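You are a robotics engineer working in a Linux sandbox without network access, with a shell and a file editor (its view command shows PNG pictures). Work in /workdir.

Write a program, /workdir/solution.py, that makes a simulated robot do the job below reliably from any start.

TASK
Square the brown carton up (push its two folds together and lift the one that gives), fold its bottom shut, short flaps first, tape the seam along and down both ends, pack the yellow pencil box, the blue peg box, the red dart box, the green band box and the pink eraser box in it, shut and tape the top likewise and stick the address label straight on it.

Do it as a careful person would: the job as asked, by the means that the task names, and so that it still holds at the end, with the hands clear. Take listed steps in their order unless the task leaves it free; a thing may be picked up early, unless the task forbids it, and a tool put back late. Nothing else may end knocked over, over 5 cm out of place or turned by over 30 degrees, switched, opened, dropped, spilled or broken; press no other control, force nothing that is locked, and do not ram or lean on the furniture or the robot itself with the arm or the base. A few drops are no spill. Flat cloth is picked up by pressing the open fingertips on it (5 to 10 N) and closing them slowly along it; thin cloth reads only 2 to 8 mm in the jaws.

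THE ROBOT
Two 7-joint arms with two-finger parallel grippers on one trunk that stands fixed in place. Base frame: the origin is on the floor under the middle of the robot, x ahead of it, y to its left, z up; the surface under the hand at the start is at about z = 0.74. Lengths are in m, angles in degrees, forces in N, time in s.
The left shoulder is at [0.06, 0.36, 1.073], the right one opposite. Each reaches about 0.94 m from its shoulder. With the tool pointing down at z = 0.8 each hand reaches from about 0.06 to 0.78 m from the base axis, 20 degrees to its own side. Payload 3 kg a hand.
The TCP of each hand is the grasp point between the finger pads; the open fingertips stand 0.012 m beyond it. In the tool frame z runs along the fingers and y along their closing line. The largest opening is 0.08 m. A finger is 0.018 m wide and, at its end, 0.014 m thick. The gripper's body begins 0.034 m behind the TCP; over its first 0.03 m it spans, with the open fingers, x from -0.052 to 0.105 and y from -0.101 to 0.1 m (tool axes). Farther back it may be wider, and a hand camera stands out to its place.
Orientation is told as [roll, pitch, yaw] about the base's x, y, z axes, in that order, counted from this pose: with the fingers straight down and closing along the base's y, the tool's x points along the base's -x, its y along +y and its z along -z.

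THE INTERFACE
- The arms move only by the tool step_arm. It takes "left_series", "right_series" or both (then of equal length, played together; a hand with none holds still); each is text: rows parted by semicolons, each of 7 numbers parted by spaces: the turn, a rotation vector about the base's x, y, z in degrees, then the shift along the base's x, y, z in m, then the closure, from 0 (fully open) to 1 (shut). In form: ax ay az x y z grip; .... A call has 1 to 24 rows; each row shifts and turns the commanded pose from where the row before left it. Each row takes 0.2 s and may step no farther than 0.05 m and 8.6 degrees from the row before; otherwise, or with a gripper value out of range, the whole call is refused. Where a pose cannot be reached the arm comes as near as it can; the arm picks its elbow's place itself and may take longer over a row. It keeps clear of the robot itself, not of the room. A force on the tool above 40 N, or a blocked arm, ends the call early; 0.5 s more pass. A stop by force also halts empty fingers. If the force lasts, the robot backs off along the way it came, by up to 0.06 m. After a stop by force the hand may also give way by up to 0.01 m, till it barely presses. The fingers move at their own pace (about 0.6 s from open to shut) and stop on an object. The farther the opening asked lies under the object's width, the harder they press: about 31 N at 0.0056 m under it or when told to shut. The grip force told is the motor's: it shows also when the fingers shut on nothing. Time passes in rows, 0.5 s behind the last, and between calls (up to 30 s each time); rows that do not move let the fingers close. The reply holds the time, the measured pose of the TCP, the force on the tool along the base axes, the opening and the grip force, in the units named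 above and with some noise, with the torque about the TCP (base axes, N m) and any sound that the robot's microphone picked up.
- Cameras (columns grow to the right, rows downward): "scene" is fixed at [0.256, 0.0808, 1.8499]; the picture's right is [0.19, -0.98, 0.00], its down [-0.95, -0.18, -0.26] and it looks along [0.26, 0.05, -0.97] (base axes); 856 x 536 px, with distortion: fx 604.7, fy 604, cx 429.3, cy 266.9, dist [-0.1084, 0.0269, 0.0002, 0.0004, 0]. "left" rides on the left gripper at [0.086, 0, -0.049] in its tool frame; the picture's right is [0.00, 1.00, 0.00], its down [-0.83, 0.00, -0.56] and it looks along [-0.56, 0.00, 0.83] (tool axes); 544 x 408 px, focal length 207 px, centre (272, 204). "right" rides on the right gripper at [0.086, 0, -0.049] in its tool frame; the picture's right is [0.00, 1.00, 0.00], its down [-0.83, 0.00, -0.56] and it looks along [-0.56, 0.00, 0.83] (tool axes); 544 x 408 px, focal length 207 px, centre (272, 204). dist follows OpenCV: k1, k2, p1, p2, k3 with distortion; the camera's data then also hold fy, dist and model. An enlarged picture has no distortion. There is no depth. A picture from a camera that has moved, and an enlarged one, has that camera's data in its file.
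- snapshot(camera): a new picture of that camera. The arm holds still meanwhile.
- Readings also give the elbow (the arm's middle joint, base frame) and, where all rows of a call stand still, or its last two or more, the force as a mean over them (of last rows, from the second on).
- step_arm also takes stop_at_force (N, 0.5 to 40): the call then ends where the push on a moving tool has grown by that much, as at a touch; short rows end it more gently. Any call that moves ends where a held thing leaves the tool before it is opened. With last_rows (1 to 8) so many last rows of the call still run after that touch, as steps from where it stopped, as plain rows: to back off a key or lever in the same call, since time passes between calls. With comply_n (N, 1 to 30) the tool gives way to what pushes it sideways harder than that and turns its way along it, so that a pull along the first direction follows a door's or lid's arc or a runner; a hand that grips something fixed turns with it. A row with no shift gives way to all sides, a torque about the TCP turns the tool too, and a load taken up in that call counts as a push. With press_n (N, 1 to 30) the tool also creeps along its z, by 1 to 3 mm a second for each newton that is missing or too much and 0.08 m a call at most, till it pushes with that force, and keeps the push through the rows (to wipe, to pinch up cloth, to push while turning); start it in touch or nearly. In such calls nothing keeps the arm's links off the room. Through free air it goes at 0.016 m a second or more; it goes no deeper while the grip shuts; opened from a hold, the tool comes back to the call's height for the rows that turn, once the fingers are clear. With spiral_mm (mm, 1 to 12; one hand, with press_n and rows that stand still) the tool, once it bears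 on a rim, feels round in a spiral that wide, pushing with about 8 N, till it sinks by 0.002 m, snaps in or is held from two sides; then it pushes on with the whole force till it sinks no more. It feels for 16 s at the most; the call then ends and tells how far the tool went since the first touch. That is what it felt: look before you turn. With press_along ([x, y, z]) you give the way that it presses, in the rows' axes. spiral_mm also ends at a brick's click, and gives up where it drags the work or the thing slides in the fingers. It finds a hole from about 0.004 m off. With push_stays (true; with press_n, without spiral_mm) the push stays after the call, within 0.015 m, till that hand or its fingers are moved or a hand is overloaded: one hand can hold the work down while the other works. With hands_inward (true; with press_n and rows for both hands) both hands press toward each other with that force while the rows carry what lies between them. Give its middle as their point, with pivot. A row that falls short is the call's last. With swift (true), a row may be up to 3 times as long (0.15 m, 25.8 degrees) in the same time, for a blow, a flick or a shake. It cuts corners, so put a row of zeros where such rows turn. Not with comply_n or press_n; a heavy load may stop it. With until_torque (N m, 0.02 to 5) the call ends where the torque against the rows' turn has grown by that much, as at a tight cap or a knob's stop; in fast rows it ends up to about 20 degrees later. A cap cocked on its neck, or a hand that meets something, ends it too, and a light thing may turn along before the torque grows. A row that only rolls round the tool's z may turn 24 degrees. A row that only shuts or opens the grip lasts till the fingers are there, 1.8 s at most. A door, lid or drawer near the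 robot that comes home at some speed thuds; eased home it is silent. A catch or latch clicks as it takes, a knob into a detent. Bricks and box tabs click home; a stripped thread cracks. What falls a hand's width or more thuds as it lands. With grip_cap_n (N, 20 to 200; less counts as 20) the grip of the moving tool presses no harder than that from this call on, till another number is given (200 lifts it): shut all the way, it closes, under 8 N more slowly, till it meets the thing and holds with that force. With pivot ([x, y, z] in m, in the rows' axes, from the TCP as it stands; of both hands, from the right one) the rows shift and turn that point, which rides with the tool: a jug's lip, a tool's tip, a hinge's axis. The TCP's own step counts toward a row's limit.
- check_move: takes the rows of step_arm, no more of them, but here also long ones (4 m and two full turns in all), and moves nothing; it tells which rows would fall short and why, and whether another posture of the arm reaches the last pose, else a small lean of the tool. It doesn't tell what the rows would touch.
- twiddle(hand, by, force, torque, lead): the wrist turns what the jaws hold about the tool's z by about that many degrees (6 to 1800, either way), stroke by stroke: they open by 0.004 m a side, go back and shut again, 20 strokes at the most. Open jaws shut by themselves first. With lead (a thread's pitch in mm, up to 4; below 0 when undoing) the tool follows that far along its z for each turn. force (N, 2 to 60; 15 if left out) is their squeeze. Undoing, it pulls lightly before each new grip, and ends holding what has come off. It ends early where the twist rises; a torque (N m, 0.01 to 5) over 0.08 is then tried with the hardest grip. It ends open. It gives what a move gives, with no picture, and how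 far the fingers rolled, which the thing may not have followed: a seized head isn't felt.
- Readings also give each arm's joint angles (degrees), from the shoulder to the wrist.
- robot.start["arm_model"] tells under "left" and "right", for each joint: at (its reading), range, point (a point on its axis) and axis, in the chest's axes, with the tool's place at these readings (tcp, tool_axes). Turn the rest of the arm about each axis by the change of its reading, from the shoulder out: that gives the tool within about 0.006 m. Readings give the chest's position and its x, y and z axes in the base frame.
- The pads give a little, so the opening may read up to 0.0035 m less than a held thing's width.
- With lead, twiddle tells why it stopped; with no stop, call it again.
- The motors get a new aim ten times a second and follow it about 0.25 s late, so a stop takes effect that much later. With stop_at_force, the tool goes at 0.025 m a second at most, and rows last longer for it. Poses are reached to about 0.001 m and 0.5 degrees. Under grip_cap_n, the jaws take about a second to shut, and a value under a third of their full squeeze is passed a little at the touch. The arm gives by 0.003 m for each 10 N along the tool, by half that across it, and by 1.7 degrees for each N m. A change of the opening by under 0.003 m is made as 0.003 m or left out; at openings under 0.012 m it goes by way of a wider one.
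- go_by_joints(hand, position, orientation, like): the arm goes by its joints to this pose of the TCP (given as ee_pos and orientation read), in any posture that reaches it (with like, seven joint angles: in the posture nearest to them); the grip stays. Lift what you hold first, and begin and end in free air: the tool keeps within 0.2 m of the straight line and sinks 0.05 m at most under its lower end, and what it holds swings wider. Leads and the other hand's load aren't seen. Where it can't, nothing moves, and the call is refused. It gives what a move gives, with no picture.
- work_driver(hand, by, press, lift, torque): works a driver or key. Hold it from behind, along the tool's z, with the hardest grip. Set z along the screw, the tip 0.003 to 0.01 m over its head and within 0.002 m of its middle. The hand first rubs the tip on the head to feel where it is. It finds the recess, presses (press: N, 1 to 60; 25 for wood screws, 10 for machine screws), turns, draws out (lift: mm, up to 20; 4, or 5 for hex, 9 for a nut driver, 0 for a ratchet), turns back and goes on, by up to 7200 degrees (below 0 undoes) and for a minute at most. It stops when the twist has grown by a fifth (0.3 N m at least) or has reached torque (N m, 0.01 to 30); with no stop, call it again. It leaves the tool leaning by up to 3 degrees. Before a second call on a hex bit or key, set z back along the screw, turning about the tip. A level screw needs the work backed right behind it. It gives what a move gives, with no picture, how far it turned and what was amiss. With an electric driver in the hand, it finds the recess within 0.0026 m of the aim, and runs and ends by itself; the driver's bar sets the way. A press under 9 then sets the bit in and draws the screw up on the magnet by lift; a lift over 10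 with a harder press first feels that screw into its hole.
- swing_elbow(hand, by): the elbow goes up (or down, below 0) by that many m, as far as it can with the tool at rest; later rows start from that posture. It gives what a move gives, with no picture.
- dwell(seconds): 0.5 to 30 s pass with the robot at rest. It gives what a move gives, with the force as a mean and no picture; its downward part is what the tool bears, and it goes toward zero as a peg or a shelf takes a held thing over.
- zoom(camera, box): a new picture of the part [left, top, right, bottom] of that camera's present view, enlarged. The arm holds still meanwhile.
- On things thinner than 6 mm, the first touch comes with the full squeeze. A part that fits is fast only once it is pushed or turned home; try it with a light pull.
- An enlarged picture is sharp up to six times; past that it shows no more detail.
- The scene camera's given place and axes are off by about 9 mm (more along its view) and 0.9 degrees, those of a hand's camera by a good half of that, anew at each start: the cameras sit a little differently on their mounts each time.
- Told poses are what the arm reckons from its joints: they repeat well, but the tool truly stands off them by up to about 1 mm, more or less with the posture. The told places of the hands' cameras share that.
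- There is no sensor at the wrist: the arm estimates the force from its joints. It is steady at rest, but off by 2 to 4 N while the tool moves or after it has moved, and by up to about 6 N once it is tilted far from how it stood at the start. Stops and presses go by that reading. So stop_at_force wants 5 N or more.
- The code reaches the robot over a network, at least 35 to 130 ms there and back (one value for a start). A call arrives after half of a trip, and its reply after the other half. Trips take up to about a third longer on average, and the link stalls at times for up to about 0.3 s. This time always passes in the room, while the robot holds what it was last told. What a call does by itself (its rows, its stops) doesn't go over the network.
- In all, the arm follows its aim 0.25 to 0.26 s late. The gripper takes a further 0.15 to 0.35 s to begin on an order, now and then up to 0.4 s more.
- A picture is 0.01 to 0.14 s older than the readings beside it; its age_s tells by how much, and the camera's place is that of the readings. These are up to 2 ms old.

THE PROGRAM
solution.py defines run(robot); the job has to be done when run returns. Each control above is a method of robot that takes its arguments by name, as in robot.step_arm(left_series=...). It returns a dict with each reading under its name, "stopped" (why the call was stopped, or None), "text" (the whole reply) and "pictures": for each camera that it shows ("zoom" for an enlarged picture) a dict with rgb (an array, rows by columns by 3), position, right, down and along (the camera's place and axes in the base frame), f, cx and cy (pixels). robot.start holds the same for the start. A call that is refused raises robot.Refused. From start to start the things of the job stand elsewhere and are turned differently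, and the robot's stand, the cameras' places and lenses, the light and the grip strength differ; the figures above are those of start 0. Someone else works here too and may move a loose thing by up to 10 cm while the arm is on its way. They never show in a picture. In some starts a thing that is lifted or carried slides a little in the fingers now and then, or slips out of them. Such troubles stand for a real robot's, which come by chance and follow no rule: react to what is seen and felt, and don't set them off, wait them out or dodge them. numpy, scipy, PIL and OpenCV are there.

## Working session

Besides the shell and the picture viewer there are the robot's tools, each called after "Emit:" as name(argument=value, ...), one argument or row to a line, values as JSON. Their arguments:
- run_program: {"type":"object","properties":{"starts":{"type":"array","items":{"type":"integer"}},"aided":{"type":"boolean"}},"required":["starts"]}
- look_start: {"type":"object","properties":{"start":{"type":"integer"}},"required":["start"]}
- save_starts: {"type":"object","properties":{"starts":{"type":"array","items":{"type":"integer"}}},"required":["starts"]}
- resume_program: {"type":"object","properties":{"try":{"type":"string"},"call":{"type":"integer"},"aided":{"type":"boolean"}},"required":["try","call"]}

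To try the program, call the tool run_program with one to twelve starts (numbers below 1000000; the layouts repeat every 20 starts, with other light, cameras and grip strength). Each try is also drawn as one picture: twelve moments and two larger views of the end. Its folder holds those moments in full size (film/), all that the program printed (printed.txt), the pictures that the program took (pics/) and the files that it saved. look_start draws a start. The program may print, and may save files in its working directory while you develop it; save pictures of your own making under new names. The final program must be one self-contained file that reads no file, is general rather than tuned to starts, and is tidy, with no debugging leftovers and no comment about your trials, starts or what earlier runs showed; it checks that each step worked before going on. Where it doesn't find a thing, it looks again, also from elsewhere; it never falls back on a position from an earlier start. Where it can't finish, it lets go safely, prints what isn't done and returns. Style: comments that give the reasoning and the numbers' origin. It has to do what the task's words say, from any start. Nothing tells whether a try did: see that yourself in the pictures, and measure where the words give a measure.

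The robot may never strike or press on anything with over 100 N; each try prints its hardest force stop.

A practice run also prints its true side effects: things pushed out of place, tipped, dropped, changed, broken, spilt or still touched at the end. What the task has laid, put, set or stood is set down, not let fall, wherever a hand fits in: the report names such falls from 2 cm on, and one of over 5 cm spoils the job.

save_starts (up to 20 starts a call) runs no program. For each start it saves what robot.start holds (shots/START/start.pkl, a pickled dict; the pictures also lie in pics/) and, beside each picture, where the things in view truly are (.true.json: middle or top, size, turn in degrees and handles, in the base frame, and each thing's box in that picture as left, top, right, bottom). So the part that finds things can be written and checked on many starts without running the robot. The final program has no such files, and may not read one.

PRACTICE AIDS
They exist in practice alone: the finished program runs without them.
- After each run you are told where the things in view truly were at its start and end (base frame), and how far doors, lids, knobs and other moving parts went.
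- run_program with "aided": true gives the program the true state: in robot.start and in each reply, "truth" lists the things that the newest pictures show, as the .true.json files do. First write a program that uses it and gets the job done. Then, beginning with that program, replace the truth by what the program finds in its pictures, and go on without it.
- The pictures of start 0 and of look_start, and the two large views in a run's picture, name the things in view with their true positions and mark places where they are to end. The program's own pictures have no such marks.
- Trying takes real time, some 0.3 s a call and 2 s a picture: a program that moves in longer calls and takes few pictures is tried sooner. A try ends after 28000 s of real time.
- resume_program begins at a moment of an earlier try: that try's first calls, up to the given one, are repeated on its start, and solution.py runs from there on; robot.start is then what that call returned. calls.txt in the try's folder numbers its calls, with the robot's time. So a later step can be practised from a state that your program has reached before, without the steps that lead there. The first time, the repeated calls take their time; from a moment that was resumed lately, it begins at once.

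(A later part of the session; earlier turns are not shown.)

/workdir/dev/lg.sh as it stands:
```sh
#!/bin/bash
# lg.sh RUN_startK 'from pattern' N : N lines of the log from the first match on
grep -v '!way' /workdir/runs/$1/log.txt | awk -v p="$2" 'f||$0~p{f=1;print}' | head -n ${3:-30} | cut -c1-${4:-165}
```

Emit:
run_program(
  starts=[159,146,148,164,179,152],
  aided=true,
)

```text
start 159: the program ran to its end; ended at 883 s after 471 calls; force stops 0; side effects: none; picture: runs/119_start159/film.png
truly, at the start (base frame, m): brown carton middle [0.536, 0.148, 0.742], turned -73.0 degrees; yellow pencil box middle [0.64, 0.357, 0.754], turned 93.0 degrees; brown carton inside top [0.498, 0.136, 0.813], turned -73.0 degrees; blue peg box middle [0.725, 0.358, 0.76], turned 93.0 degrees; red dart box middle [0.81, 0.365, 0.755], turned 93.0 degrees; green band box middle [0.67, 0.468, 0.761], turned 93.0 degrees; pink eraser box middle [0.77, 0.472, 0.757], turned 93.0 degrees; address label middle [0.613, -0.371, 0.815], turned -88.0 degrees; brown carton back bottom flap middle [0.5, -0.01, 0.751], turned to 0.0 degrees (shut 90.0, open 0.0); brown carton back wall middle [0.577, 0.015, 0.751], turned to 178.0 degrees (shut 90.0, open 0.0); brown carton front bottom flap middle [0.458, 0.124, 0.742], turned to 0.0 degrees (shut 90.0, open 0.0); red tape gun middle [0.574, -0.22, 0.769], turned -4.0 degrees; brown carton back top flap middle [0.655, 0.039, 0.751], turned to 0.0 degrees (shut 90.0, open 0.0); grey stock tray middle [0.723, 0.408, 0.746], turned 93.0 degrees; brown carton left bottom flap middle [0.453, 0.154, 0.748], turned to 0.0 degrees (shut 90.0, open 0.0); brown carton left wall middle [0.527, 0.177, 0.748], turned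 to 2.0 degrees (shut 90.0, open 0.0)
truly, at the end (base frame, m): brown carton middle [0.532, 0.119, 0.787], turned -4.0 degrees; yellow pencil box middle [0.572, 0.045, 0.757], turned 86.0 degrees; brown carton inside top [0.527, 0.048, 0.748], turned -4.0 degrees; blue peg box middle [0.524, 0.048, 0.76], turned 86.0 degrees; red dart box middle [0.478, 0.051, 0.758], turned 85.0 degrees; green band box middle [0.57, 0.043, 0.784], turned 85.0 degrees; pink eraser box middle [0.479, 0.051, 0.782], turned 89.0 degrees; address label middle [0.532, 0.024, 0.836], turned -94.0 degrees; brown carton front top flap middle [0.529, 0.084, 0.833], turned to 90.0 degrees (shut 90.0, open 0.0); label feeder middle [0.639, -0.371, 0.777], turned -88.0 degrees; brown carton left top flap middle [0.461, 0.053, 0.829], turned to 89.7 degrees (shut 90.0, open 0.0); brown carton left wall middle [0.426, 0.055, 0.787], turned to 89.6 degrees (shut 90.0, open 0.0); red tape gun middle [0.574, -0.221, 0.769], turned -4.0 degrees; brown carton right top flap middle [0.593, 0.043, 0.829], turned to 89.7 degrees (shut 90.0, open 0.0); brown carton back top flap middle [0.525, 0.012, 0.833], turned to 89.9 degrees (shut 90.0, open 0.0); brown carton front bottom flap middle [0.529, 0.084, 0.742], turned to 90.0 degrees (shut 90.0, open 0.0)
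truly, parts that move: brown carton back bottom flap turns from 90 (shut) to 0 (open) degrees: 0 at the start, -1.1 to 90.2 on the way, 90 at the end; brown carton back wall turns from 90 (shut) to 0 (open) degrees: 178 at the start, 45 to 178 on the way, 90.4 at the end; brown carton front bottom flap turns from 90 (shut) to 0 (open) degrees: 0 at the start, -1.1 to 90.2 on the way, 90 at the end; brown carton back top flap turns from 90 (shut) to 0 (open) degrees: 0 at the start, 0 to 90.1 on the way, 89.9 at the end; brown carton left bottom flap turns from 90 (shut) to 0 (open) degrees: 0 at the start, 0 to 108.8 on the way, 89.7 at the end; brown carton left wall turns from 90 (shut) to 0 (open) degrees: 2 at the start, 2 to 135 on the way, 89.6 at the end; brown carton left top flap turns from 90 (shut) to 0 (open) degrees: 0 at the start, 0 to 107.8 on the way, 89.7 at the end; brown carton front top flap turns from 90 (shut) to 0 (open) degrees: 0 at the start, -0.1 to 90.1 on the way, 90 at the end

start 146: the program ran to its end; ended at 928 s after 502 calls; force stops 0; side effects: none; picture: runs/119_start146/film.png
truly, at the start (base frame, m): brown carton middle [0.529, -0.012, 0.742], turned -63.0 degrees; yellow pencil box middle [0.559, 0.437, 0.754], turned -2.0 degrees; brown carton inside top [0.493, -0.03, 0.813], turned -63.0 degrees; blue peg box middle [0.553, 0.352, 0.76], turned -2.0 degrees; red dart box middle [0.553, 0.267, 0.755], turned -2.0 degrees; green band box middle [0.667, 0.398, 0.761], turned -2.0 degrees; pink eraser box middle [0.663, 0.298, 0.757], turned -2.0 degrees; address label middle [0.553, -0.514, 0.815], turned -75.0 degrees; brown carton back wall middle [0.592, -0.137, 0.751], turned to 178.0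 degrees (shut 90.0, open 0.0); brown carton back top flap middle [0.665, -0.1, 0.751], turned to 0.0 degrees (shut 90.0, open 0.0); brown carton back bottom flap middle [0.519, -0.173, 0.751], turned to 0.0 degrees (shut 90.0, open 0.0); grey stock tray middle [0.603, 0.35, 0.746], turned -2.0 degrees; red tape gun middle [0.558, -0.328, 0.769], turned 8.0 degrees; brown carton front top flap middle [0.601, 0.025, 0.742], turned to 0.0 degrees (shut 90.0, open 0.0); brown carton left wall middle [0.515, 0.015, 0.748], turned to 2.0 degrees (shut 90.0, open 0.0); brown carton front bottom flap middle [0.456, -0.049, 0.742], turned to 0.0 degrees (shut 90.0, open 0.0)
truly, at the end (base frame, m): brown carton middle [0.518, 0.122, 0.787], turned -1.0 degrees; yellow pencil box middle [0.56, 0.051, 0.757], turned -90.0 degrees; brown carton inside top [0.516, 0.05, 0.748], turned -1.0 degrees; blue peg box middle [0.512, 0.052, 0.759], turned -91.0 degrees; red dart box middle [0.464, 0.054, 0.758], turned -91.0 degrees; green band box middle [0.558, 0.051, 0.784], turned -91.0 degrees; pink eraser box middle [0.468, 0.053, 0.782], turned -92.0 degrees; address label middle [0.52, 0.024, 0.835], turned -92.0 degrees; label feeder middle [0.578, -0.507, 0.777], turned -75.0 degrees; brown carton front top flap middle [0.517, 0.086, 0.833], turned to 90.0 degrees (shut 90.0, open 0.0); red tape gun middle [0.557, -0.312, 0.769], turned 8.0 degrees; brown carton left top flap middle [0.45, 0.051, 0.829], turned to 89.7 degrees (shut 90.0, open 0.0); grey stock tray middle [0.603, 0.35, 0.746], turned -2.0 degrees; brown carton right top flap middle [0.583, 0.048, 0.829], turned to 89.7 degrees (shut 90.0, open 0.0); brown carton left wall middle [0.415, 0.052, 0.787], turned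 to 89.8 degrees (shut 90.0, open 0.0); brown carton back top flap middle [0.516, 0.014, 0.833], turned to 90.0 degrees (shut 90.0, open 0.0)
truly, parts that move: brown carton back wall turns from 90 (shut) to 0 (open) degrees: 178 at the start, 45 to 178 on the way, 90.2 at the end; brown carton back top flap turns from 90 (shut) to 0 (open) degrees: 0 at the start, -0.4 to 90.1 on the way, 90 at the end; brown carton back bottom flap turns from 90 (shut) to 0 (open) degrees: 0 at the start, -1.1 to 90.1 on the way, 90 at the end; brown carton front top flap turns from 90 (shut) to 0 (open) degrees: 0 at the start, 0 to 90.1 on the way, 90 at the end; brown carton left wall turns from 90 (shut) to 0 (open) degrees: 2 at the start, 2 to 135 on the way, 89.8 at the end; brown carton front bottom flap turns from 90 (shut) to 0 (open) degrees: 0 at the start, -1.3 to 90.1 on the way, 90 at the end; brown carton left bottom flap turns from 90 (shut) to 0 (open) degrees: 0 at the start, 0 to 109.2 on the way, 89.7 at the end; brown carton left top flap turns from 90 (shut) to 0 (open) degrees: 0 at the start, 0 to 109.5 on the way, 89.7 at the end
Could not tape the bottom: the tape gun has slipped out of the fingers

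start 148: the program ran to its end; ended at 953 s after 518 calls; force stops 3, the hardest at 40 N; side effects: none; picture: runs/119_start148/film.png
truly, at the start (base frame, m): brown carton middle [0.478, 0.02, 0.742], turned -90.0 degrees; yellow pencil box middle [0.41, 0.441, 0.754], turned 4.0 degrees; brown carton inside top [0.438, 0.02, 0.813], turned -90.0 degrees; blue peg box middle [0.413, 0.356, 0.76], turned 4.0 degrees; red dart box middle [0.422, 0.272, 0.755], turned 4.0 degrees; green band box middle [0.521, 0.415, 0.761], turned 4.0 degrees; pink eraser box middle [0.528, 0.315, 0.757], turned 4.0 degrees; address label middle [0.522, -0.485, 0.815], turned -90.0 degrees; brown carton back wall middle [0.478, -0.12, 0.751], turned to 178.0 degrees (shut 90.0, open 0.0); brown carton back top flap middle [0.559, -0.12, 0.751], turned to 0.0 degrees (shut 90.0, open 0.0); brown carton back bottom flap middle [0.397, -0.12, 0.751], turned to 0.0 degrees (shut 90.0, open 0.0); brown carton left wall middle [0.478, 0.05, 0.748], turned to 2.0 degrees (shut 90.0, open 0.0); brown carton front top flap middle [0.559, 0.02, 0.742], turned to 0.0 degrees (shut 90.0, open 0.0); brown carton front bottom flap middle [0.397, 0.02, 0.742], turned to 0.0 degrees (shut 90.0, open 0.0); brown carton left top flap middle [0.555, 0.05, 0.748], turned to 0.0 degrees (shut 90.0, open 0.0); brown carton left bottom flap middle [0.401, 0.05, 0.748], turned to 0.0 degrees (shut 90.0, open 0.0)
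truly, at the end (base frame, m): brown carton middle [0.479, 0.12, 0.787], turned -3.0 degrees; yellow pencil box middle [0.521, 0.049, 0.757], turned -94.0 degrees; brown carton inside top [0.476, 0.048, 0.748], turned -3.0 degrees; blue peg box middle [0.473, 0.05, 0.76], turned -93.0 degrees; red dart box middle [0.425, 0.052, 0.758], turned -92.0 degrees; green band box middle [0.519, 0.047, 0.784], turned -93.0 degrees; pink eraser box middle [0.427, 0.051, 0.782], turned -93.0 degrees; address label middle [0.48, 0.023, 0.835], turned -92.0 degrees; label feeder middle [0.548, -0.485, 0.777], turned -90.0 degrees; grey stock tray middle [0.463, 0.36, 0.746], turned 4.0 degrees; brown carton front top flap middle [0.478, 0.084, 0.833], turned to 90.0 degrees (shut 90.0, open 0.0); red tape gun middle [0.505, -0.28, 0.769], turned 1.0 degrees; brown carton left top flap middle [0.41, 0.051, 0.829], turned to 89.7 degrees (shut 90.0, open 0.0); brown carton right top flap middle [0.542, 0.044, 0.829], turned to 89.7 degrees (shut 90.0, open 0.0); brown carton back top flap middle [0.475, 0.012, 0.833], turned to 89.9 degrees (shut 90.0, open 0.0); brown carton left wall middle [0.375, 0.053, 0.787], turned to 89.6 degrees (shut 90.0, open 0.0)
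truly, parts that move: brown carton back wall turns from 90 (shut) to 0 (open) degrees: 178 at the start, 45 to 178 on the way, 90.4 at the end; brown carton back top flap turns from 90 (shut) to 0 (open) degrees: 0 at the start, -0.4 to 90 on the way, 89.9 at the end; brown carton back bottom flap turns from 90 (shut) to 0 (open) degrees: 0 at the start, -0.8 to 90 on the way, 90 at the end; brown carton left wall turns from 90 (shut) to 0 (open) degrees: 2 at the start, 2 to 135 on the way, 89.6 at the end; brown carton front top flap turns from 90 (shut) to 0 (open) degrees: 0 at the start, -0.2 to 90.1 on the way, 90 at the end; brown carton front bottom flap turns from 90 (shut) to 0 (open) degrees: 0 at the start, -1.2 to 90.1 on the way, 90 at the end; brown carton left top flap turns from 90 (shut) to 0 (open) degrees: 0 at the start, 0 to 108.5 on the way, 89.7 at the end; brown carton left bottom flap turns from 90 (shut) to 0 (open) degrees: 0 at the start, 0 to 108.7 on the way, 89.7 at the end
Could not square the carton: the arm was stopped: stopped in row 2 (right hand): the force on the tool passed its limit at 40 N (the readings are from after the stop); the commanded pose is now the measured one
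Could not square the carton: the arm was stopped: stopped in row 2 (right hand): the force on the tool passed its limit at 40 N (the readings are from after the stop); the commanded pose is now the measured one
Could not square the carton: the arm was stopped: stopped in row 2 (right hand): the force on the tool passed its limit at 40 N (the readings are from after the stop); the commanded pose is now the measured one

start 164: the program ran to its end; ended at 826 s after 445 calls; force stops 0; side effects: none; picture: runs/119_start164/film.png
truly, at the start (base frame, m): brown carton middle [0.434, 0.097, 0.742], turned -90.0 degrees; yellow pencil box middle [0.47, 0.457, 0.754], turned 65.0 degrees; brown carton inside top [0.394, 0.097, 0.813], turned -90.0 degrees; blue peg box middle [0.546, 0.418, 0.76], turned 65.0 degrees; red dart box middle [0.624, 0.385, 0.755], turned 65.0 degrees; green band box middle [0.548, 0.541, 0.761], turned 65.0 degrees; pink eraser box middle [0.638, 0.499, 0.757], turned 65.0 degrees; address label middle [0.487, -0.437, 0.815], turned -61.0 degrees; brown carton back wall middle [0.434, -0.043, 0.751], turned to 178.0 degrees (shut 90.0, open 0.0); brown carton back bottom flap middle [0.352, -0.043, 0.751], turned to 0.0 degrees (shut 90.0, open 0.0); grey stock tray middle [0.567, 0.464, 0.746], turned 65.0 degrees; brown carton back top flap middle [0.515, -0.043, 0.751], turned to 0.0 degrees (shut 90.0, open 0.0); brown carton front bottom flap middle [0.353, 0.097, 0.742], turned to 0.0 degrees (shut 90.0, open 0.0); brown carton left wall middle [0.434, 0.127, 0.748], turned to 2.0 degrees (shut 90.0, open 0.0); red tape gun middle [0.502, -0.217, 0.769], turned -3.0 degrees; brown carton left bottom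 flap middle [0.357, 0.127, 0.748], turned to 0.0 degrees (shut 90.0, open 0.0)
truly, at the end (base frame, m): brown carton middle [0.474, 0.12, 0.787], turned -3.0 degrees; yellow pencil box middle [0.514, 0.047, 0.757], turned 87.0 degrees; brown carton inside top [0.47, 0.048, 0.748], turned -3.0 degrees; blue peg box middle [0.467, 0.048, 0.759], turned 87.0 degrees; red dart box middle [0.422, 0.051, 0.758], turned 87.0 degrees; green band box middle [0.513, 0.043, 0.784], turned -93.0 degrees; pink eraser box middle [0.425, 0.051, 0.782], turned 87.0 degrees; address label middle [0.473, 0.024, 0.835], turned -93.0 degrees; label feeder middle [0.51, -0.424, 0.777], turned -61.0 degrees; brown carton front top flap middle [0.472, 0.084, 0.833], turned to 90.0 degrees (shut 90.0, open 0.0); brown carton left top flap middle [0.404, 0.052, 0.829], turned to 89.7 degrees (shut 90.0, open 0.0); red tape gun middle [0.504, -0.219, 0.769], turned -3.0 degrees; brown carton right top flap middle [0.537, 0.045, 0.829], turned to 89.7 degrees (shut 90.0, open 0.0); grey stock tray middle [0.567, 0.464, 0.746], turned 65.0 degrees; brown carton back top flap middle [0.469, 0.012, 0.833], turned to 90.0 degrees (shut 90.0, open 0.0); brown carton left wall middle [0.369, 0.053, 0.787], turned to 89.6 degrees (shut 90.0, open 0.0)
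truly, parts that move: brown carton back wall turns from 90 (shut) to 0 (open) degrees: 178 at the start, 45 to 178 on the way, 90.4 at the end; brown carton back bottom flap turns from 90 (shut) to 0 (open) degrees: 0 at the start, -1 to 90.1 on the way, 90 at the end; brown carton back top flap turns from 90 (shut) to 0 (open) degrees: 0 at the start, 0 to 90.1 on the way, 90 at the end; brown carton front bottom flap turns from 90 (shut) to 0 (open) degrees: 0 at the start, -1.2 to 90.1 on the way, 90 at the end; brown carton left wall turns from 90 (shut) to 0 (open) degrees: 2 at the start, 2 to 135 on the way, 89.6 at the end; brown carton left bottom flap turns from 90 (shut) to 0 (open) degrees: 0 at the start, 0 to 108.2 on the way, 89.7 at the end; brown carton left top flap turns from 90 (shut) to 0 (open) degrees: 0 at the start, 0 to 109 on the way, 89.7 at the end; brown carton front top flap turns from 90 (shut) to 0 (open) degrees: 0 at the start, -0.2 to 90.1 on the way, 90 at the end

start 179: the program ran to its end; ended at 855 s after 483 calls; force stops 0; side effects: none; picture: runs/119_start179/film.png
truly, at the start (base frame, m): brown carton middle [0.536, 0.148, 0.742], turned -73.0 degrees; yellow pencil box middle [0.64, 0.357, 0.754], turned 93.0 degrees; brown carton inside top [0.498, 0.136, 0.813], turned -73.0 degrees; blue peg box middle [0.725, 0.358, 0.76], turned 93.0 degrees; red dart box middle [0.81, 0.365, 0.755], turned 93.0 degrees; green band box middle [0.67, 0.468, 0.761], turned 93.0 degrees; pink eraser box middle [0.77, 0.472, 0.757], turned 93.0 degrees; address label middle [0.613, -0.371, 0.815], turned -88.0 degrees; brown carton back bottom flap middle [0.5, -0.01, 0.751], turned to 0.0 degrees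 (shut 90.0, open 0.0); brown carton back wall middle [0.577, 0.015, 0.751], turned to 178.0 degrees (shut 90.0, open 0.0); brown carton left wall middle [0.527, 0.177, 0.748], turned to 2.0 degrees (shut 90.0, open 0.0); red tape gun middle [0.574, -0.22, 0.769], turned -4.0 degrees; brown carton front bottom flap middle [0.458, 0.124, 0.742], turned to 0.0 degrees (shut 90.0, open 0.0); brown carton back top flap middle [0.655, 0.039, 0.751], turned to 0.0 degrees (shut 90.0, open 0.0); brown carton left top flap middle [0.601, 0.2, 0.748], turned to 0.0 degrees (shut 90.0, open 0.0); brown carton left bottom flap middle [0.453, 0.154, 0.748], turned to 0.0 degrees (shut 90.0, open 0.0)
truly, at the end (base frame, m): brown carton middle [0.518, 0.12, 0.787], turned -2.0 degrees; yellow pencil box middle [0.56, 0.047, 0.757], turned 88.0 degrees; brown carton inside top [0.515, 0.048, 0.748], turned -2.0 degrees; blue peg box middle [0.511, 0.049, 0.759], turned 88.0 degrees; red dart box middle [0.466, 0.051, 0.758], turned 87.0 degrees; green band box middle [0.557, 0.046, 0.784], turned 87.0 degrees; pink eraser box middle [0.467, 0.049, 0.782], turned 86.0 degrees; address label middle [0.519, 0.026, 0.835], turned -92.0 degrees; brown carton front top flap middle [0.517, 0.084, 0.833], turned to 89.9 degrees (shut 90.0, open 0.0); label feeder middle [0.639, -0.371, 0.777], turned -88.0 degrees; brown carton left top flap middle [0.449, 0.051, 0.829], turned to 89.7 degrees (shut 90.0, open 0.0); brown carton right top flap middle [0.581, 0.045, 0.829], turned to 89.7 degrees (shut 90.0, open 0.0); brown carton left wall middle [0.413, 0.052, 0.787], turned to 89.8 degrees (shut 90.0, open 0.0); brown carton back top flap middle [0.514, 0.012, 0.833], turned to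 89.9 degrees (shut 90.0, open 0.0); red tape gun middle [0.575, -0.216, 0.769], turned -4.0 degrees; brown carton front bottom flap middle [0.517, 0.084, 0.742], turned to 90.0 degrees (shut 90.0, open 0.0)
truly, parts that move: brown carton back bottom flap turns from 90 (shut) to 0 (open) degrees: 0 at the start, -0.9 to 90.1 on the way, 90 at the end; brown carton back wall turns from 90 (shut) to 0 (open) degrees: 178 at the start, 45 to 178 on the way, 90.2 at the end; brown carton left wall turns from 90 (shut) to 0 (open) degrees: 2 at the start, 2 to 135 on the way, 89.8 at the end; brown carton front bottom flap turns from 90 (shut) to 0 (open) degrees: 0 at the start, -1.3 to 90.1 on the way, 90 at the end; brown carton back top flap turns from 90 (shut) to 0 (open) degrees: 0 at the start, -0.1 to 90 on the way, 89.9 at the end; brown carton left top flap turns from 90 (shut) to 0 (open) degrees: 0 at the start, 0 to 109 on the way, 89.7 at the end; brown carton left bottom flap turns from 90 (shut) to 0 (open) degrees: 0 at the start, 0 to 109.5 on the way, 89.7 at the end; brown carton front top flap turns from 90 (shut) to 0 (open) degrees: 0 at the start, 0 to 90 on the way, 89.9 at the end

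start 152: the program ran to its end; ended at 463 s after 221 calls; force stops 0; side effects: none; picture: runs/119_start152/film.png
truly, at the start (base frame, m): brown carton middle [0.521, 0.04, 0.742], turned -64.0 degrees; yellow pencil box middle [0.53, 0.258, 0.754], turned 135.0 degrees; brown carton inside top [0.485, 0.022, 0.813], turned -64.0 degrees; blue peg box middle [0.592, 0.316, 0.76], turned 135.0 degrees; red dart box middle [0.65, 0.379, 0.755], turned 135.0 degrees; green band box middle [0.477, 0.359, 0.761], turned 135.0 degrees; pink eraser box middle [0.547, 0.43, 0.757], turned 135.0 degrees; address label middle [0.492, -0.468, 0.815], turned -101.0 degrees; grey stock tray middle [0.556, 0.351, 0.746], turned 135.0 degrees; brown carton left bottom flap middle [0.438, 0.033, 0.748], turned to 0.0 degrees (shut 90.0, open 0.0); brown carton front bottom flap middle [0.448, 0.004, 0.742], turned to 0.0 degrees (shut 90.0, open 0.0); brown carton back bottom flap middle [0.51, -0.122, 0.751], turned to 0.0 degrees (shut 90.0, open 0.0); brown carton left top flap middle [0.577, 0.101, 0.748], turned to 0.0 degrees (shut 90.0, open 0.0); brown carton left wall middle [0.507, 0.067, 0.748], turned to 2.0 degrees (shut 90.0, open 0.0); brown carton back wall middle [0.582, -0.086, 0.751], turned to 178.0 degrees (shut 90.0, open 0.0); brown carton front top flap middle [0.594, 0.076, 0.742], turned to 0.0 degrees (shut 90.0, open 0.0)
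truly, at the end (base frame, m): brown carton middle [0.523, 0.059, 0.742], turned -90.0 degrees; yellow pencil box middle [0.542, 0.24, 0.754], turned 138.0 degrees; brown carton inside top [0.483, 0.059, 0.813], turned -90.0 degrees; blue peg box middle [0.6, 0.302, 0.76], turned 138.0 degrees; red dart box middle [0.654, 0.367, 0.755], turned 139.0 degrees; green band box middle [0.483, 0.338, 0.761], turned 139.0 degrees; pink eraser box middle [0.549, 0.412, 0.757], turned 139.0 degrees; address label middle [0.492, -0.468, 0.815], turned -101.0 degrees; label feeder middle [0.518, -0.473, 0.777], turned -101.0 degrees; red tape gun middle [0.504, -0.313, 0.769], turned -6.0 degrees; grey stock tray middle [0.562, 0.334, 0.746], turned 139.0 degrees; brown carton left bottom flap middle [0.446, 0.089, 0.748], turned to 0.0 degrees (shut 90.0, open 0.0); brown carton left wall middle [0.523, 0.089, 0.748], turned to 2.0 degrees (shut 90.0, open 0.0); brown carton front bottom flap middle [0.442, 0.059, 0.742], turned to 0.1 degrees (shut 90.0, open 0.0); brown carton left top flap middle [0.601, 0.089, 0.748], turned to 0.0 degrees (shut 90.0, open 0.0)
truly, parts that move: brown carton left bottom flap turns from 90 (shut) to 0 (open) degrees: 0 at the start, 0 to 0 on the way, 0 at the end; brown carton front bottom flap turns from 90 (shut) to 0 (open) degrees: 0 at the start, 0 to 0.1 on the way, 0.1 at the end; brown carton back bottom flap turns from 90 (shut) to 0 (open) degrees: 0 at the start, 0 to 0.2 on the way, 0.2 at the end; brown carton left top flap turns from 90 (shut) to 0 (open) degrees: 0 at the start, 0 to 0 on the way, 0 at the end; brown carton left wall turns from 90 (shut) to 0 (open) degrees: 2 at the start, 2 to 2 on the way, 2 at the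 end; brown carton back wall turns from 90 (shut) to 0 (open) degrees: 178 at the start, 178 to 178 on the way, 178 at the end; brown carton front top flap turns from 90 (shut) to 0 (open) degrees: 0 at the start, 0 to 0.1 on the way, 0.1 at the end; brown carton back top flap turns from 90 (shut) to 0 (open) degrees: 0 at the start, 0 to 0 on the way, 0 at the end
Could not square the carton: the carton has sprung back
Could not square the carton: the carton has sprung back
Could not square the carton: the carton has sprung back
Could not square the carton: the carton has sprung back
Could not square the carton: the carton has sprung back
ABORT
```

```bash
cd /workdir; dev/lg.sh 119_start152 '##' 75 200
```

```text
## 0 look round t=2
   flat (0.550,-0.025) d(0,0) yaw 26.2 skew 88.0 (0,0,0,0) q0.00 err (-1.1,-1.6) 0.2 0.0 
   mounts (-5.4,7.2,6.5,1.4,-7.2,7.1) (2.0,0.9,-0.4,1.5,-1.9,-10.2)
   wall 0.535 (0.540) leaflet 0.725 (0.653) tray 0.190 (0.176)
    yellow8 (0.533,0.256,0.753) -44 err (3.2,-2.1,-1.0) 0.9
    blue8 (0.595,0.314,0.759) 137 err (2.6,-2.0,-1.0) 2.3
    red8 None true (0.650,0.379,0.755)
    red7 None true (0.650,0.379,0.755)
    green8 (0.479,0.358,0.760) 136 err (2.2,-1.0,-1.0) 1.0
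    pink8 (0.547,0.428,0.762) -42 err (0.2,-2.3,5.0) 3.0
    gun1 (0.465,-0.324,0.768) -5 
    label1 (0.491,-0.469,0.815) -13 err (-0.8,-0.5,0.0) -1.6
## 1 square the carton t=55
   flat (0.550,-0.025) d(0,-1) yaw 26.1 skew 88.0 (0,0,0,0) q0.70 err (-1.0,-2.4) 0.1 0.0 
[drag] |L (550,-25,764) e(-0.1,0.0,4.4) F(-2.0,1.4,8.9) w80.0
[dragged] |L (521,-23,764) e(0.7,-1.2,4.2) F(2.8,-2.9,7.4) w79.4
   flat (0.527,-0.014) d(7,7) yaw 18.7 skew 88.0 (0,0,0,0) q0.74 err (-0.9,-2.5) 0.1 0.0 
   flat (0.527,-0.014) d(7,8) yaw 18.7 skew 88.0 (0,0,0,0) q0.78 err (-1.1,-1.8) 0.1 0.0 
[drag] |L (527,-14,764) e(0.2,-0.1,4.0) F(-1.3,1.8,10.8) w80.0
[dragged] |L (521,-22,764) e(1.1,-0.2,4.1) F(1.3,2.0,9.1) w79.6
   flat (0.523,-0.017) d(3,5) yaw 10.9 skew 88.0 (0,0,0,0) q0.70 err (-1.4,-2.2) -0.1 0.0 
   flat (0.523,-0.016) d(3,5) yaw 10.9 skew 88.0 (0,0,0,0) q0.78 err (-1.2,-2.0) -0.1 0.0 
[drag] |L (523,-16,764) e(-0.1,0.1,4.2) F(-2.5,2.4,9.8) w80.0
[dragged] |L (521,-22,764) e(0.9,-0.4,4.3) F(1.8,0.5,8.5) w79.6
   flat (0.522,-0.019) d(2,3) yaw 6.8 skew 88.0 (0,0,0,0) q0.70 err (-1.4,-2.7) -0.1 0.0 
[drag] |L (522,-20,764) e(0.1,-0.6,4.1) F(0.0,2.6,9.6) w80.0
[dragged] |L (521,-22,764) e(0.9,-0.4,4.2) F(1.9,-0.6,8.1) w79.8
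   flat (0.521,-0.020) d(1,2) yaw 3.0 skew 88.0 (0,0,0,0) q0.71 err (-1.3,-2.2) 0.1 0.0 
[push] |L (517,153,764) e(4.1,2.3,9.4) F(-1.5,6.5,20.3) w56.0 |R (529,-189,754) e(-0.7,-0.4,0.3) F(2.5,-0.9,-1.3) w55.9
[32] |L (513,153,818) e(0.2,0.7,0.0) F(-0.2,-1.2,-0.7) w56.0 |R (530,-196,785) e(0.0,0.1,0.2) F(1.7,0.0,-0.3) w56.0
[143] |L (518,32,936) e(-0.2,0.5,0.6) F(0.3,-0.4,-1.5) w56.0 |R (526,-112,871) e(-0.5,0.3,-0.4) F(1.0,0.3,1.0) w56.0
[back] |L (515,99,948) e(-0.6,-0.1,0.2) F(-0.4,-1.1,-1.3) w56.0 |R (526,-114,774) e(-0.2,0.0,-0.7) F(-0.2,1.9,3.4) w56.0
   flat (0.520,-0.013) d(-1,-7) yaw 3.2 skew 88.0 (0,0,0,0) q0.74 err (-1.4,-2.0) -0.3 0.0 
Could not square the carton: the carton has sprung back
[] |L (342,-8,1048) e(-0.2,0.1,0.2) F(0.2,-0.3,-2.2) w56.0 |R (450,-420,1080) e(0.0,0.1,0.0) F(2.3,2.4,-1.8) w56.0
   q (55,-18,2,145,-23,44,72) (-11,-28,2,145,1,62,17)
    {'back wall': 178.0} [[0.517, 0.059, 0.742], -87.0, 0]
   flat (0.520,-0.012) d(0,1) yaw 3.1 skew 88.0 (0,0,0,0) q0.73 err (-1.3,-1.1) -0.3 0.0 
   flat (0.520,-0.012) d(0,-1) yaw 3.2 skew 88.0 (0,0,0,0) q0.73 err (-1.0,-1.7) -0.2 0.0 
[push] |L (515,166,763) e(3.8,7.2,8.2) F(-1.3,17.7,19.3) w56.2 |R (530,-191,754) e(0.1,-10.2,-0.1) F(0.2,-22.9,4.4) w55.9
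[32] |L (510,160,818) e(-0.7,0.7,0.3) F(0.0,-1.1,-0.8) w56.0 |R (530,-189,785) e(0.1,-0.2,0.0) F(-0.5,-0.6,-2.6) w56.0
[143] |L (518,40,935) e(0.6,0.5,0.5) F(-0.7,-0.6,-1.8) w56.0 |R (526,-105,871) e(0.0,0.2,0.1) F(3.4,-1.8,-1.4) w56.0
[back] |L (513,107,948) e(-0.8,0.3,0.7) F(-1.1,-1.1,-1.0) w56.0 |R (526,-105,775) e(0.1,0.7,0.1) F(0.8,-0.3,1.1) w56.0
   flat (0.519,-0.005) d(-1,-7) yaw 2.5 skew 88.0 (0,0,0,0) q0.73 err (-1.8,-3.0) -0.4 0.0 
Could not square the carton: the carton has sprung back
[] |L (341,-0,1048) e(-0.2,-0.0,0.2) F(0.4,-0.3,-0.5) w56.0 |R (450,-420,1079) e(-0.1,-0.0,-0.6) F(1.7,1.5,-1.1) w56.0
   q (53,-19,3,146,-23,44,72) (-11,-27,2,145,1,62,17)
    {'back wall': 178.0} [[0.517, 0.068, 0.742], -87.0, 0]
   flat (0.519,-0.004) d(0,1) yaw 2.5 skew 88.0 (0,0,0,0) q0.72 err (-1.5,-2.1) -0.3 0.0 
   flat (0.519,-0.004) d(0,0) yaw 2.5 skew 88.0 (0,0,0,0) q0.72 err (-1.4,-2.0) -0.3 0.0 
[drag] |L (519,-4,764) e(-0.0,-0.3,4.2) F(-2.9,1.9,9.3) w80.0
[dragged] |L (521,-21,764) e(1.4,0.6,4.5) F(0.1,2.0,9.4) w80.0
   flat (0.521,-0.021) d(1,0) yaw -0.0 skew 88.0 (0,0,0,0) q0.71 err (-1.1,-2.5) -0.0 0.0 
[push] |L (526,153,764) e(4.2,3.7,9.6) F(-1.8,9.7,21.1) w56.0 |R (520,-193,754) e(-0.8,-2.5,0.3) F(-0.8,-6.1,0.8) w56.0
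[32] |L (521,151,819) e(-0.0,0.5,0.4) F(0.3,-1.5,-0.7) w56.0 |R (521,-198,785) e(0.1,0.0,0.3) F(-0.7,2.7,-2.6) w56.0
[143] |L (521,31,935) e(-0.6,0.3,0.3) F(0.0,-0.5,-1.7) w56.0 |R (522,-114,871) e(0.3,0.6,0.1) F(-0.5,-0.3,0.4) w56.0
[back] |L (522,98,948) e(0.3,0.2,0.4) F(-0.2,-1.5,-1.2) w56.0 |R (522,-116,774) e(0.4,-0.4,-0.3) F(2.2,2.1,0.3) w56.0
   flat (0.521,-0.013) d(0,-7) yaw -0.1 skew 88.0 (0,0,0,0) q0.75 err (-1.3,-1.8) -0.1 0.0 
Could not square the carton: the carton has sprung back
[] |L (342,-6,1048) e(-0.1,0.1,-0.2) F(1.2,-0.5,-1.6) w56.0 |R (450,-420,1080) e(-0.1,-0.0,0.0) F(-0.5,0.8,-0.9) w56.0
   q (55,-18,1,145,-24,44,72) (-10,-27,2,145,1,62,17)
    {'back wall': 178.0} [[0.523, 0.058, 0.742], -90.0, 0]
   flat (0.521,-0.013) d(0,-0) yaw -0.2 skew 88.0 (0,0,0,0) q0.72 err (-1.2,-2.0) -0.2 0.0 
   flat (0.521,-0.013) d(-0,-0) yaw -0.2 skew 88.0 (0,0,0,0) q0.71 err (-1.3,-2.0) -0.2 0.0 
[push] |L (526,166,762) e(3.5,8.3,7.9) F(-3.0,19.9,16.6) w55.7 |R (520,-194,754) e(-0.8,-11.4,0.0) F(-3.0,-24.6,3.2) w55.9
[32] |L (523,159,818) e(0.6,0.1,0.2) F(-0.3,-0.6,-1.2) w56.0 |R (520,-190,785) e(-0.3,-0.4,0.4) F(0.0,0.8,-2.1) w56.0
[143] |L (522,39,935) e(0.3,0.7,0.5) F(0.2,-0.7,-1.1) w56.0 |R (521,-106,871) e(-0.2,0.3,-0.3) F(1.8,-0.1,-0.4) w56.0
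[back] |L (523,106,947) e(0.9,0.2,-0.1) F(0.4,-0.9,-1.1) w56.0 |R (521,-107,775) e(-0.2,-0.0,0.1) F(1.2,0.7,2.3) w56.0
   flat (0.521,-0.005) d(-1,-6) yaw -1.1 skew 88.0 (0,0,0,0) q0.76 err (-1.8,-1.7) 0.1 0.0 
Could not square the carton: the carton has sprung back
[] |L (343,2,1048) e(0.3,-0.1,0.3) F(-0.1,0.0,-1.6) w56.0 |R (450,-420,1080) e(0.1,-0.1,-0.4) F(-0.2,2.3,-3.5) w56.0
   q (54,-19,2,146,-23,44,71) (-11,-27,2,145,1,62,17)
    {'back wall': 178.0} [[0.524, 0.067, 0.742], -91.0, 0]
   flat (0.521,-0.005) d(0,-0) yaw -1.1 skew 88.0 (0,0,0,0) q0.72 err (-1.3,-1.7) 0.0 0.0 
   flat (0.521,-0.005) d(0,-0) yaw -1.1 skew 88.0 (0,0,0,0) q0.72 err (-1.3,-1.9) 0.1 0.0 
```

```bash
cd /workdir && dev/lg.sh 119_start148 '## 1' 60 200
```

```text
## 1 square the carton t=54
   flat (0.479,-0.050) d(-0,-2) yaw -0.0 skew 88.0 (0,0,0,0) q0.74 err (1.0,0.5) -0.0 0.0 
[drag] |L (479,-49,765) e(-0.1,0.3,4.6) F(-3.3,4.3,12.4) w80.1
[dragged] |L (479,7,765) e(-0.1,-3.0,4.6) F(-0.3,-4.4,10.6) w80.1
   flat (0.480,0.007) d(0,-3) yaw -0.1 skew 88.0 (0,0,0,0) q0.73 err (1.8,0.9) -0.1 0.0 
[push] |L (480,187,755) e(0.3,9.0,0.6) F(-1.5,24.8,1.6) w56.1 |R (479,-172,754) e(-0.4,-9.6,0.0) F(-0.7,-22.1,5.6) w56.1
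Could not square the carton: the arm was stopped: stopped in row 2 (right hand): the force on the tool passed its limit at 40 N (the readings are from after the stop); the commanded pose is now the me
[] |L (480,186,757) e(0.0,0.0,0.0) F(0.8,3.2,-0.1) w56.1 |R (478,-173,753) e(0.0,0.0,0.0) F(-2.8,-1.2,6.2) w55.8
   q (20,26,5,142,38,10,78) (36,27,-8,142,16,13,104)
    {'back wall': 178.0} [[0.479, 0.076, 0.742], -90.0, 0]
   flat (0.481,0.005) d(2,-17) yaw -0.2 skew 88.0 (0,0,0,0) q0.74 err (3.4,0.3) -0.2 0.0 
   flat (0.479,0.005) d(-2,0) yaw -0.2 skew 88.0 (0,0,0,0) q0.75 err (1.2,0.5) -0.2 0.0 
[push] |L (480,185,755) e(0.7,8.9,0.5) F(-0.3,25.4,1.6) w56.1 |R (478,-173,754) e(-0.3,-9.5,-0.4) F(-0.2,-22.8,4.2) w56.1
Could not square the carton: the arm was stopped: stopped in row 2 (right hand): the force on the tool passed its limit at 40 N (the readings are from after the stop); the commanded pose is now the me
[] |L (480,185,756) e(0.0,0.0,0.0) F(-1.1,5.3,-1.2) w56.1 |R (477,-174,754) e(0.0,0.0,0.0) F(-0.1,-1.2,-0.3) w56.1
   q (21,26,5,142,39,10,76) (36,27,-9,142,16,13,103)
    {'back wall': 178.0} [[0.477, 0.075, 0.743], -90.0, 0]
   flat (0.480,0.005) d(0,-15) yaw -0.1 skew 88.0 (0,0,0,0) q0.76 err (1.6,0.1) -0.1 0.0 
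   flat (0.479,0.005) d(-1,-0) yaw -0.2 skew 88.0 (0,0,0,0) q0.74 err (1.1,0.0) -0.2 0.0 
[push] |L (480,185,755) e(0.4,9.1,0.7) F(-2.4,24.3,1.8) w56.1 |R (478,-173,754) e(0.2,-9.3,0.1) F(-0.8,-21.5,4.0) w56.1
Could not square the carton: the arm was stopped: stopped in row 2 (right hand): the force on the tool passed its limit at 40 N (the readings are from after the stop); the commanded pose is now the me
[] |L (480,185,758) e(0.0,0.0,0.0) F(-0.3,1.4,-0.6) w56.1 |R (477,-174,754) e(0.0,0.0,0.0) F(-0.3,-0.3,-0.1) w56.1
   q (22,25,4,142,40,11,76) (36,27,-8,142,15,12,104)
    {'back wall': 178.0} [[0.478, 0.075, 0.742], -90.0, 0]
   flat (0.479,0.006) d(0,-14) yaw -0.3 skew 88.0 (0,0,0,0) q0.77 err (1.6,0.6) 0.3 0.0 
   flat (0.479,0.005) d(-0,-0) yaw -0.3 skew 88.0 (0,0,0,0) q0.73 err (1.2,0.4) 0.3 0.0 
[push] |L (480,185,755) e(0.4,8.8,0.2) F(-0.4,25.9,2.1) w56.1 |R (478,-173,754) e(0.1,-9.5,-0.6) F(-1.1,-22.4,3.5) w56.1
[32] |L (480,182,818) e(0.2,4.3,-0.6) F(-1.1,13.0,-1.3) w56.1 |R (477,-175,783) e(-0.5,-3.9,-1.7) F(-0.1,-9.6,-1.1) w56.1
[143] |L (482,64,938) e(2.5,6.8,3.3) F(0.0,16.6,6.6) w56.1 |R (478,-93,869) e(0.1,-6.0,-2.0) F(-1.4,-13.4,-8.8) w56.1
[back] |L (481,124,948) e(1.3,0.2,0.7) F(1.4,2.6,2.5) w56.1 |R (478,-89,774) e(-0.4,-0.6,-0.7) F(-1.3,1.5,0.2) w55.8
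   lying (0.480,0.022) d(1,1) yaw 0.0 skew 14.6 (-1,1,0,-1) q0.80 err (2.8,0.6) 0.0 0.2 
## 2 stand it bottom up t=247
[pinch] |L (372,-38,885) e(-0.3,0.3,0.4) F(0.7,0.3,-1.0) w3.0
[stood] |L (512,-18,964) e(0.4,-0.4,0.0) F(1.7,0.1,-0.8) w3.0
   standing (0.476,0.047) d(-3,-3) yaw 4.7 skew 11.3 (0,0,-0,-0) q0.78 err (-0.3,-1.2) -0.0 -0.1 
## 3 fold the bottom shut t=272
[short] |L (515,77,894) e(-0.1,-0.4,3.7) F(-5.5,0.4,10.9) w0.0
   standing (0.479,0.057) d(3,10) yaw 2.7 skew 2.9 (1,55,-1,-1) q0.81 err (-0.4,-1.1) 0.0 -0.1 
[short] |L (444,67,896) e(1.6,0.0,5.3) F(1.9,1.5,14.6) w0.0
   standing (0.479,0.058) d(-0,1) yaw 2.4 skew 3.1 (54,56,-1,-1) q0.80 err (0.3,-1.2) -0.2 -0.1 
[held] |L (477,91,912) e(-0.1,0.1,0.8) F(0.6,1.5,7.1) w69.6
[36] |L (478,91,912) e(0.1,0.5,1.2) F(1.8,1.7,4.5) w69.6 |R (547,19,972) e(0.7,-1.1,3.7) F(-0.8,0.7,8.3) w0.0
[90] |R (546,50,921) e(0.8,-1.0,1.9) F(-1.0,1.0,5.5) w0.0
   standing (0.482,0.058) d(4,0) yaw 1.9 skew 0.0 (85,85,47,-1) q0.70 err (1.0,-1.6) 0.3 -2.9 
[90] |L (409,59,921) e(0.2,-0.6,3.2) F(0.7,3.3,8.4) w0.0
   standing (0.484,0.058) d(1,-0) yaw 0.6 skew 0.0 (85,85,47,44) q0.77 err (-0.2,-1.5) 0.0 -0.6 
## 4 tape the bottom t=347
[shut] |L (410,56,919) e(-0.0,-1.5,5.6) F(-0.7,2.4,13.6) w63.3
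   standing (0.485,0.061) d(1,3) yaw 0.2 skew 0.0 (90,90,90,90) q0.63 err (0.8,1.6) -0.3 -0.6 
   dark 0.75
    gun24 (0.468,-0.341,0.768) 0 
   gun shift 0.04
    gun26 (0.468,-0.300,0.768) 1 err (-0.1,1.9,0.0) -0.5
[gun 40.2] |R (468,-300,768) e(-0.1,0.0,0.2) F(-1.3,1.7,2.2) w21.9
  !plan right tape (1.78,16.99,3.04,7.67,0.33) (0.4,0.7,0.0,1.0,1.0) (-37,52,82,104,71,39,49) -> (-43,58,84,121,84,33,40)
   in hand (-0.3,0.5,0.3)
[(86.0,-126.0,-39.0) M 0.10] |R (633,62,1041) e(0.2,-0.3,-0.1) F(-1.5,3.5,-5.3) w21.9
[(86.0,-108.0,-39.0) M 0.74] |R (616,61,1042) e(1.3,-1.0,0.5) F(3.1,2.5,-5.2) w21.9 rip
[(86.0,-106.0,-4.0) M 0.86] |R (614,61,1076) e(1.6,-0.9,-0.0) F(3.1,2.8,-5.3) w21.9 rip
[(100.0,-88.0,13.0) M -0.08] |R (637,63,1086) e(0.2,0.4,3.5) F(-0.2,3.3,2.8) w21.9 rip
```

View /workdir/runs/119_start152/film.png

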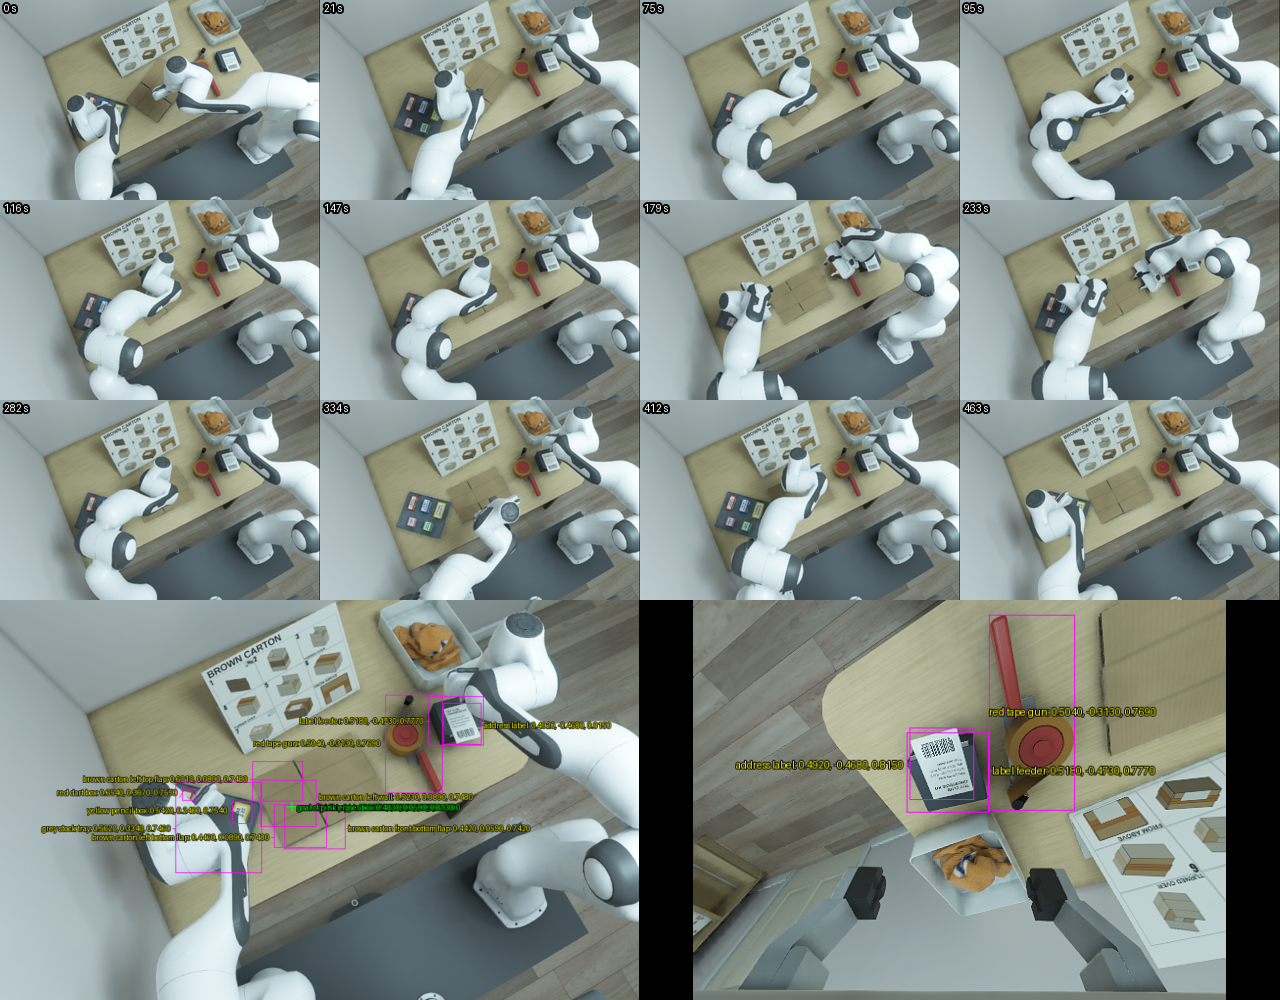

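```bash
cd /workdir && grep -n -i "stop" runs/119_start148/calls.txt | head -5 | cut -c1-300; sed -n 28,44p runs/119_start148/calls.txt | cut -c1-260; echo; grep -l "passed its limit" runs/*/printed.txt | head -30; echo; grep -h "tray" runs/1*/log.txt runs/09*/log.txt | grep wall | awk '{print $8, $9}' | tr -d '()' | awk '{printf "%.0f@%.2f ", ($1-$2)*1000,$2}'
```

```text
28 68.6 s step_arm
29 70.2 s step_arm
30 71.3 s step_arm
31 74.9 s go_by_joints
32 78.4 s go_by_joints
33 78.5 s zoom
34 81.5 s go_by_joints
35 84.5 s go_by_joints
36 86.0 s step_arm
37 86.8 s step_arm
38 87.8 s step_arm
39 89.0 s step_arm
40 89.9 s step_arm
41 89.9 s zoom
42 91.1 s step_arm
43 92.2 s dwell
44 94.2 s step_arm

runs/004_start8/printed.txt
runs/005_start8/printed.txt
runs/008_start8/printed.txt
runs/012_start8/printed.txt
runs/014_start8/printed.txt
runs/019_start8/printed.txt
runs/025_start8/printed.txt
runs/027_start8/printed.txt
runs/034_start8/printed.txt
runs/063_start11/printed.txt
runs/063_start8/printed.txt
runs/065_start8/printed.txt
runs/073_start0/printed.txt
runs/073_start2/printed.txt
runs/073_start6/printed.txt
runs/078_start13/printed.txt
runs/080_start13/printed.txt
runs/081_start7/printed.txt
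runs/084_start101/printed.txt
runs/084_start104/printed.txt
runs/084_start105/printed.txt
runs/088_start104/printed.txt
runs/105_start112/printed.txt
runs/105_start115/printed.txt
runs/108_start126/printed.txt
runs/113_start144/printed.txt
runs/119_start148/printed.txt

14@0.18 13@0.20 18@0.16 14@0.24 13@0.19 14@0.18 14@0.18 11@0.29 17@0.32 12@0.25 20@0.34 10@0.28 20@0.30 17@0.21 13@0.21 12@0.28 8@0.22 11@0.18 12@0.25 11@0.19 14@0.18 18@0.20 18@0.16 14@0.24 16@0.29 14@0.21 13@0.22 14@0.18 11@0.29 20@0.30 16@0.29 12@0.28 8@0.22 11@0.18 12@0.25 11@0.19 
```

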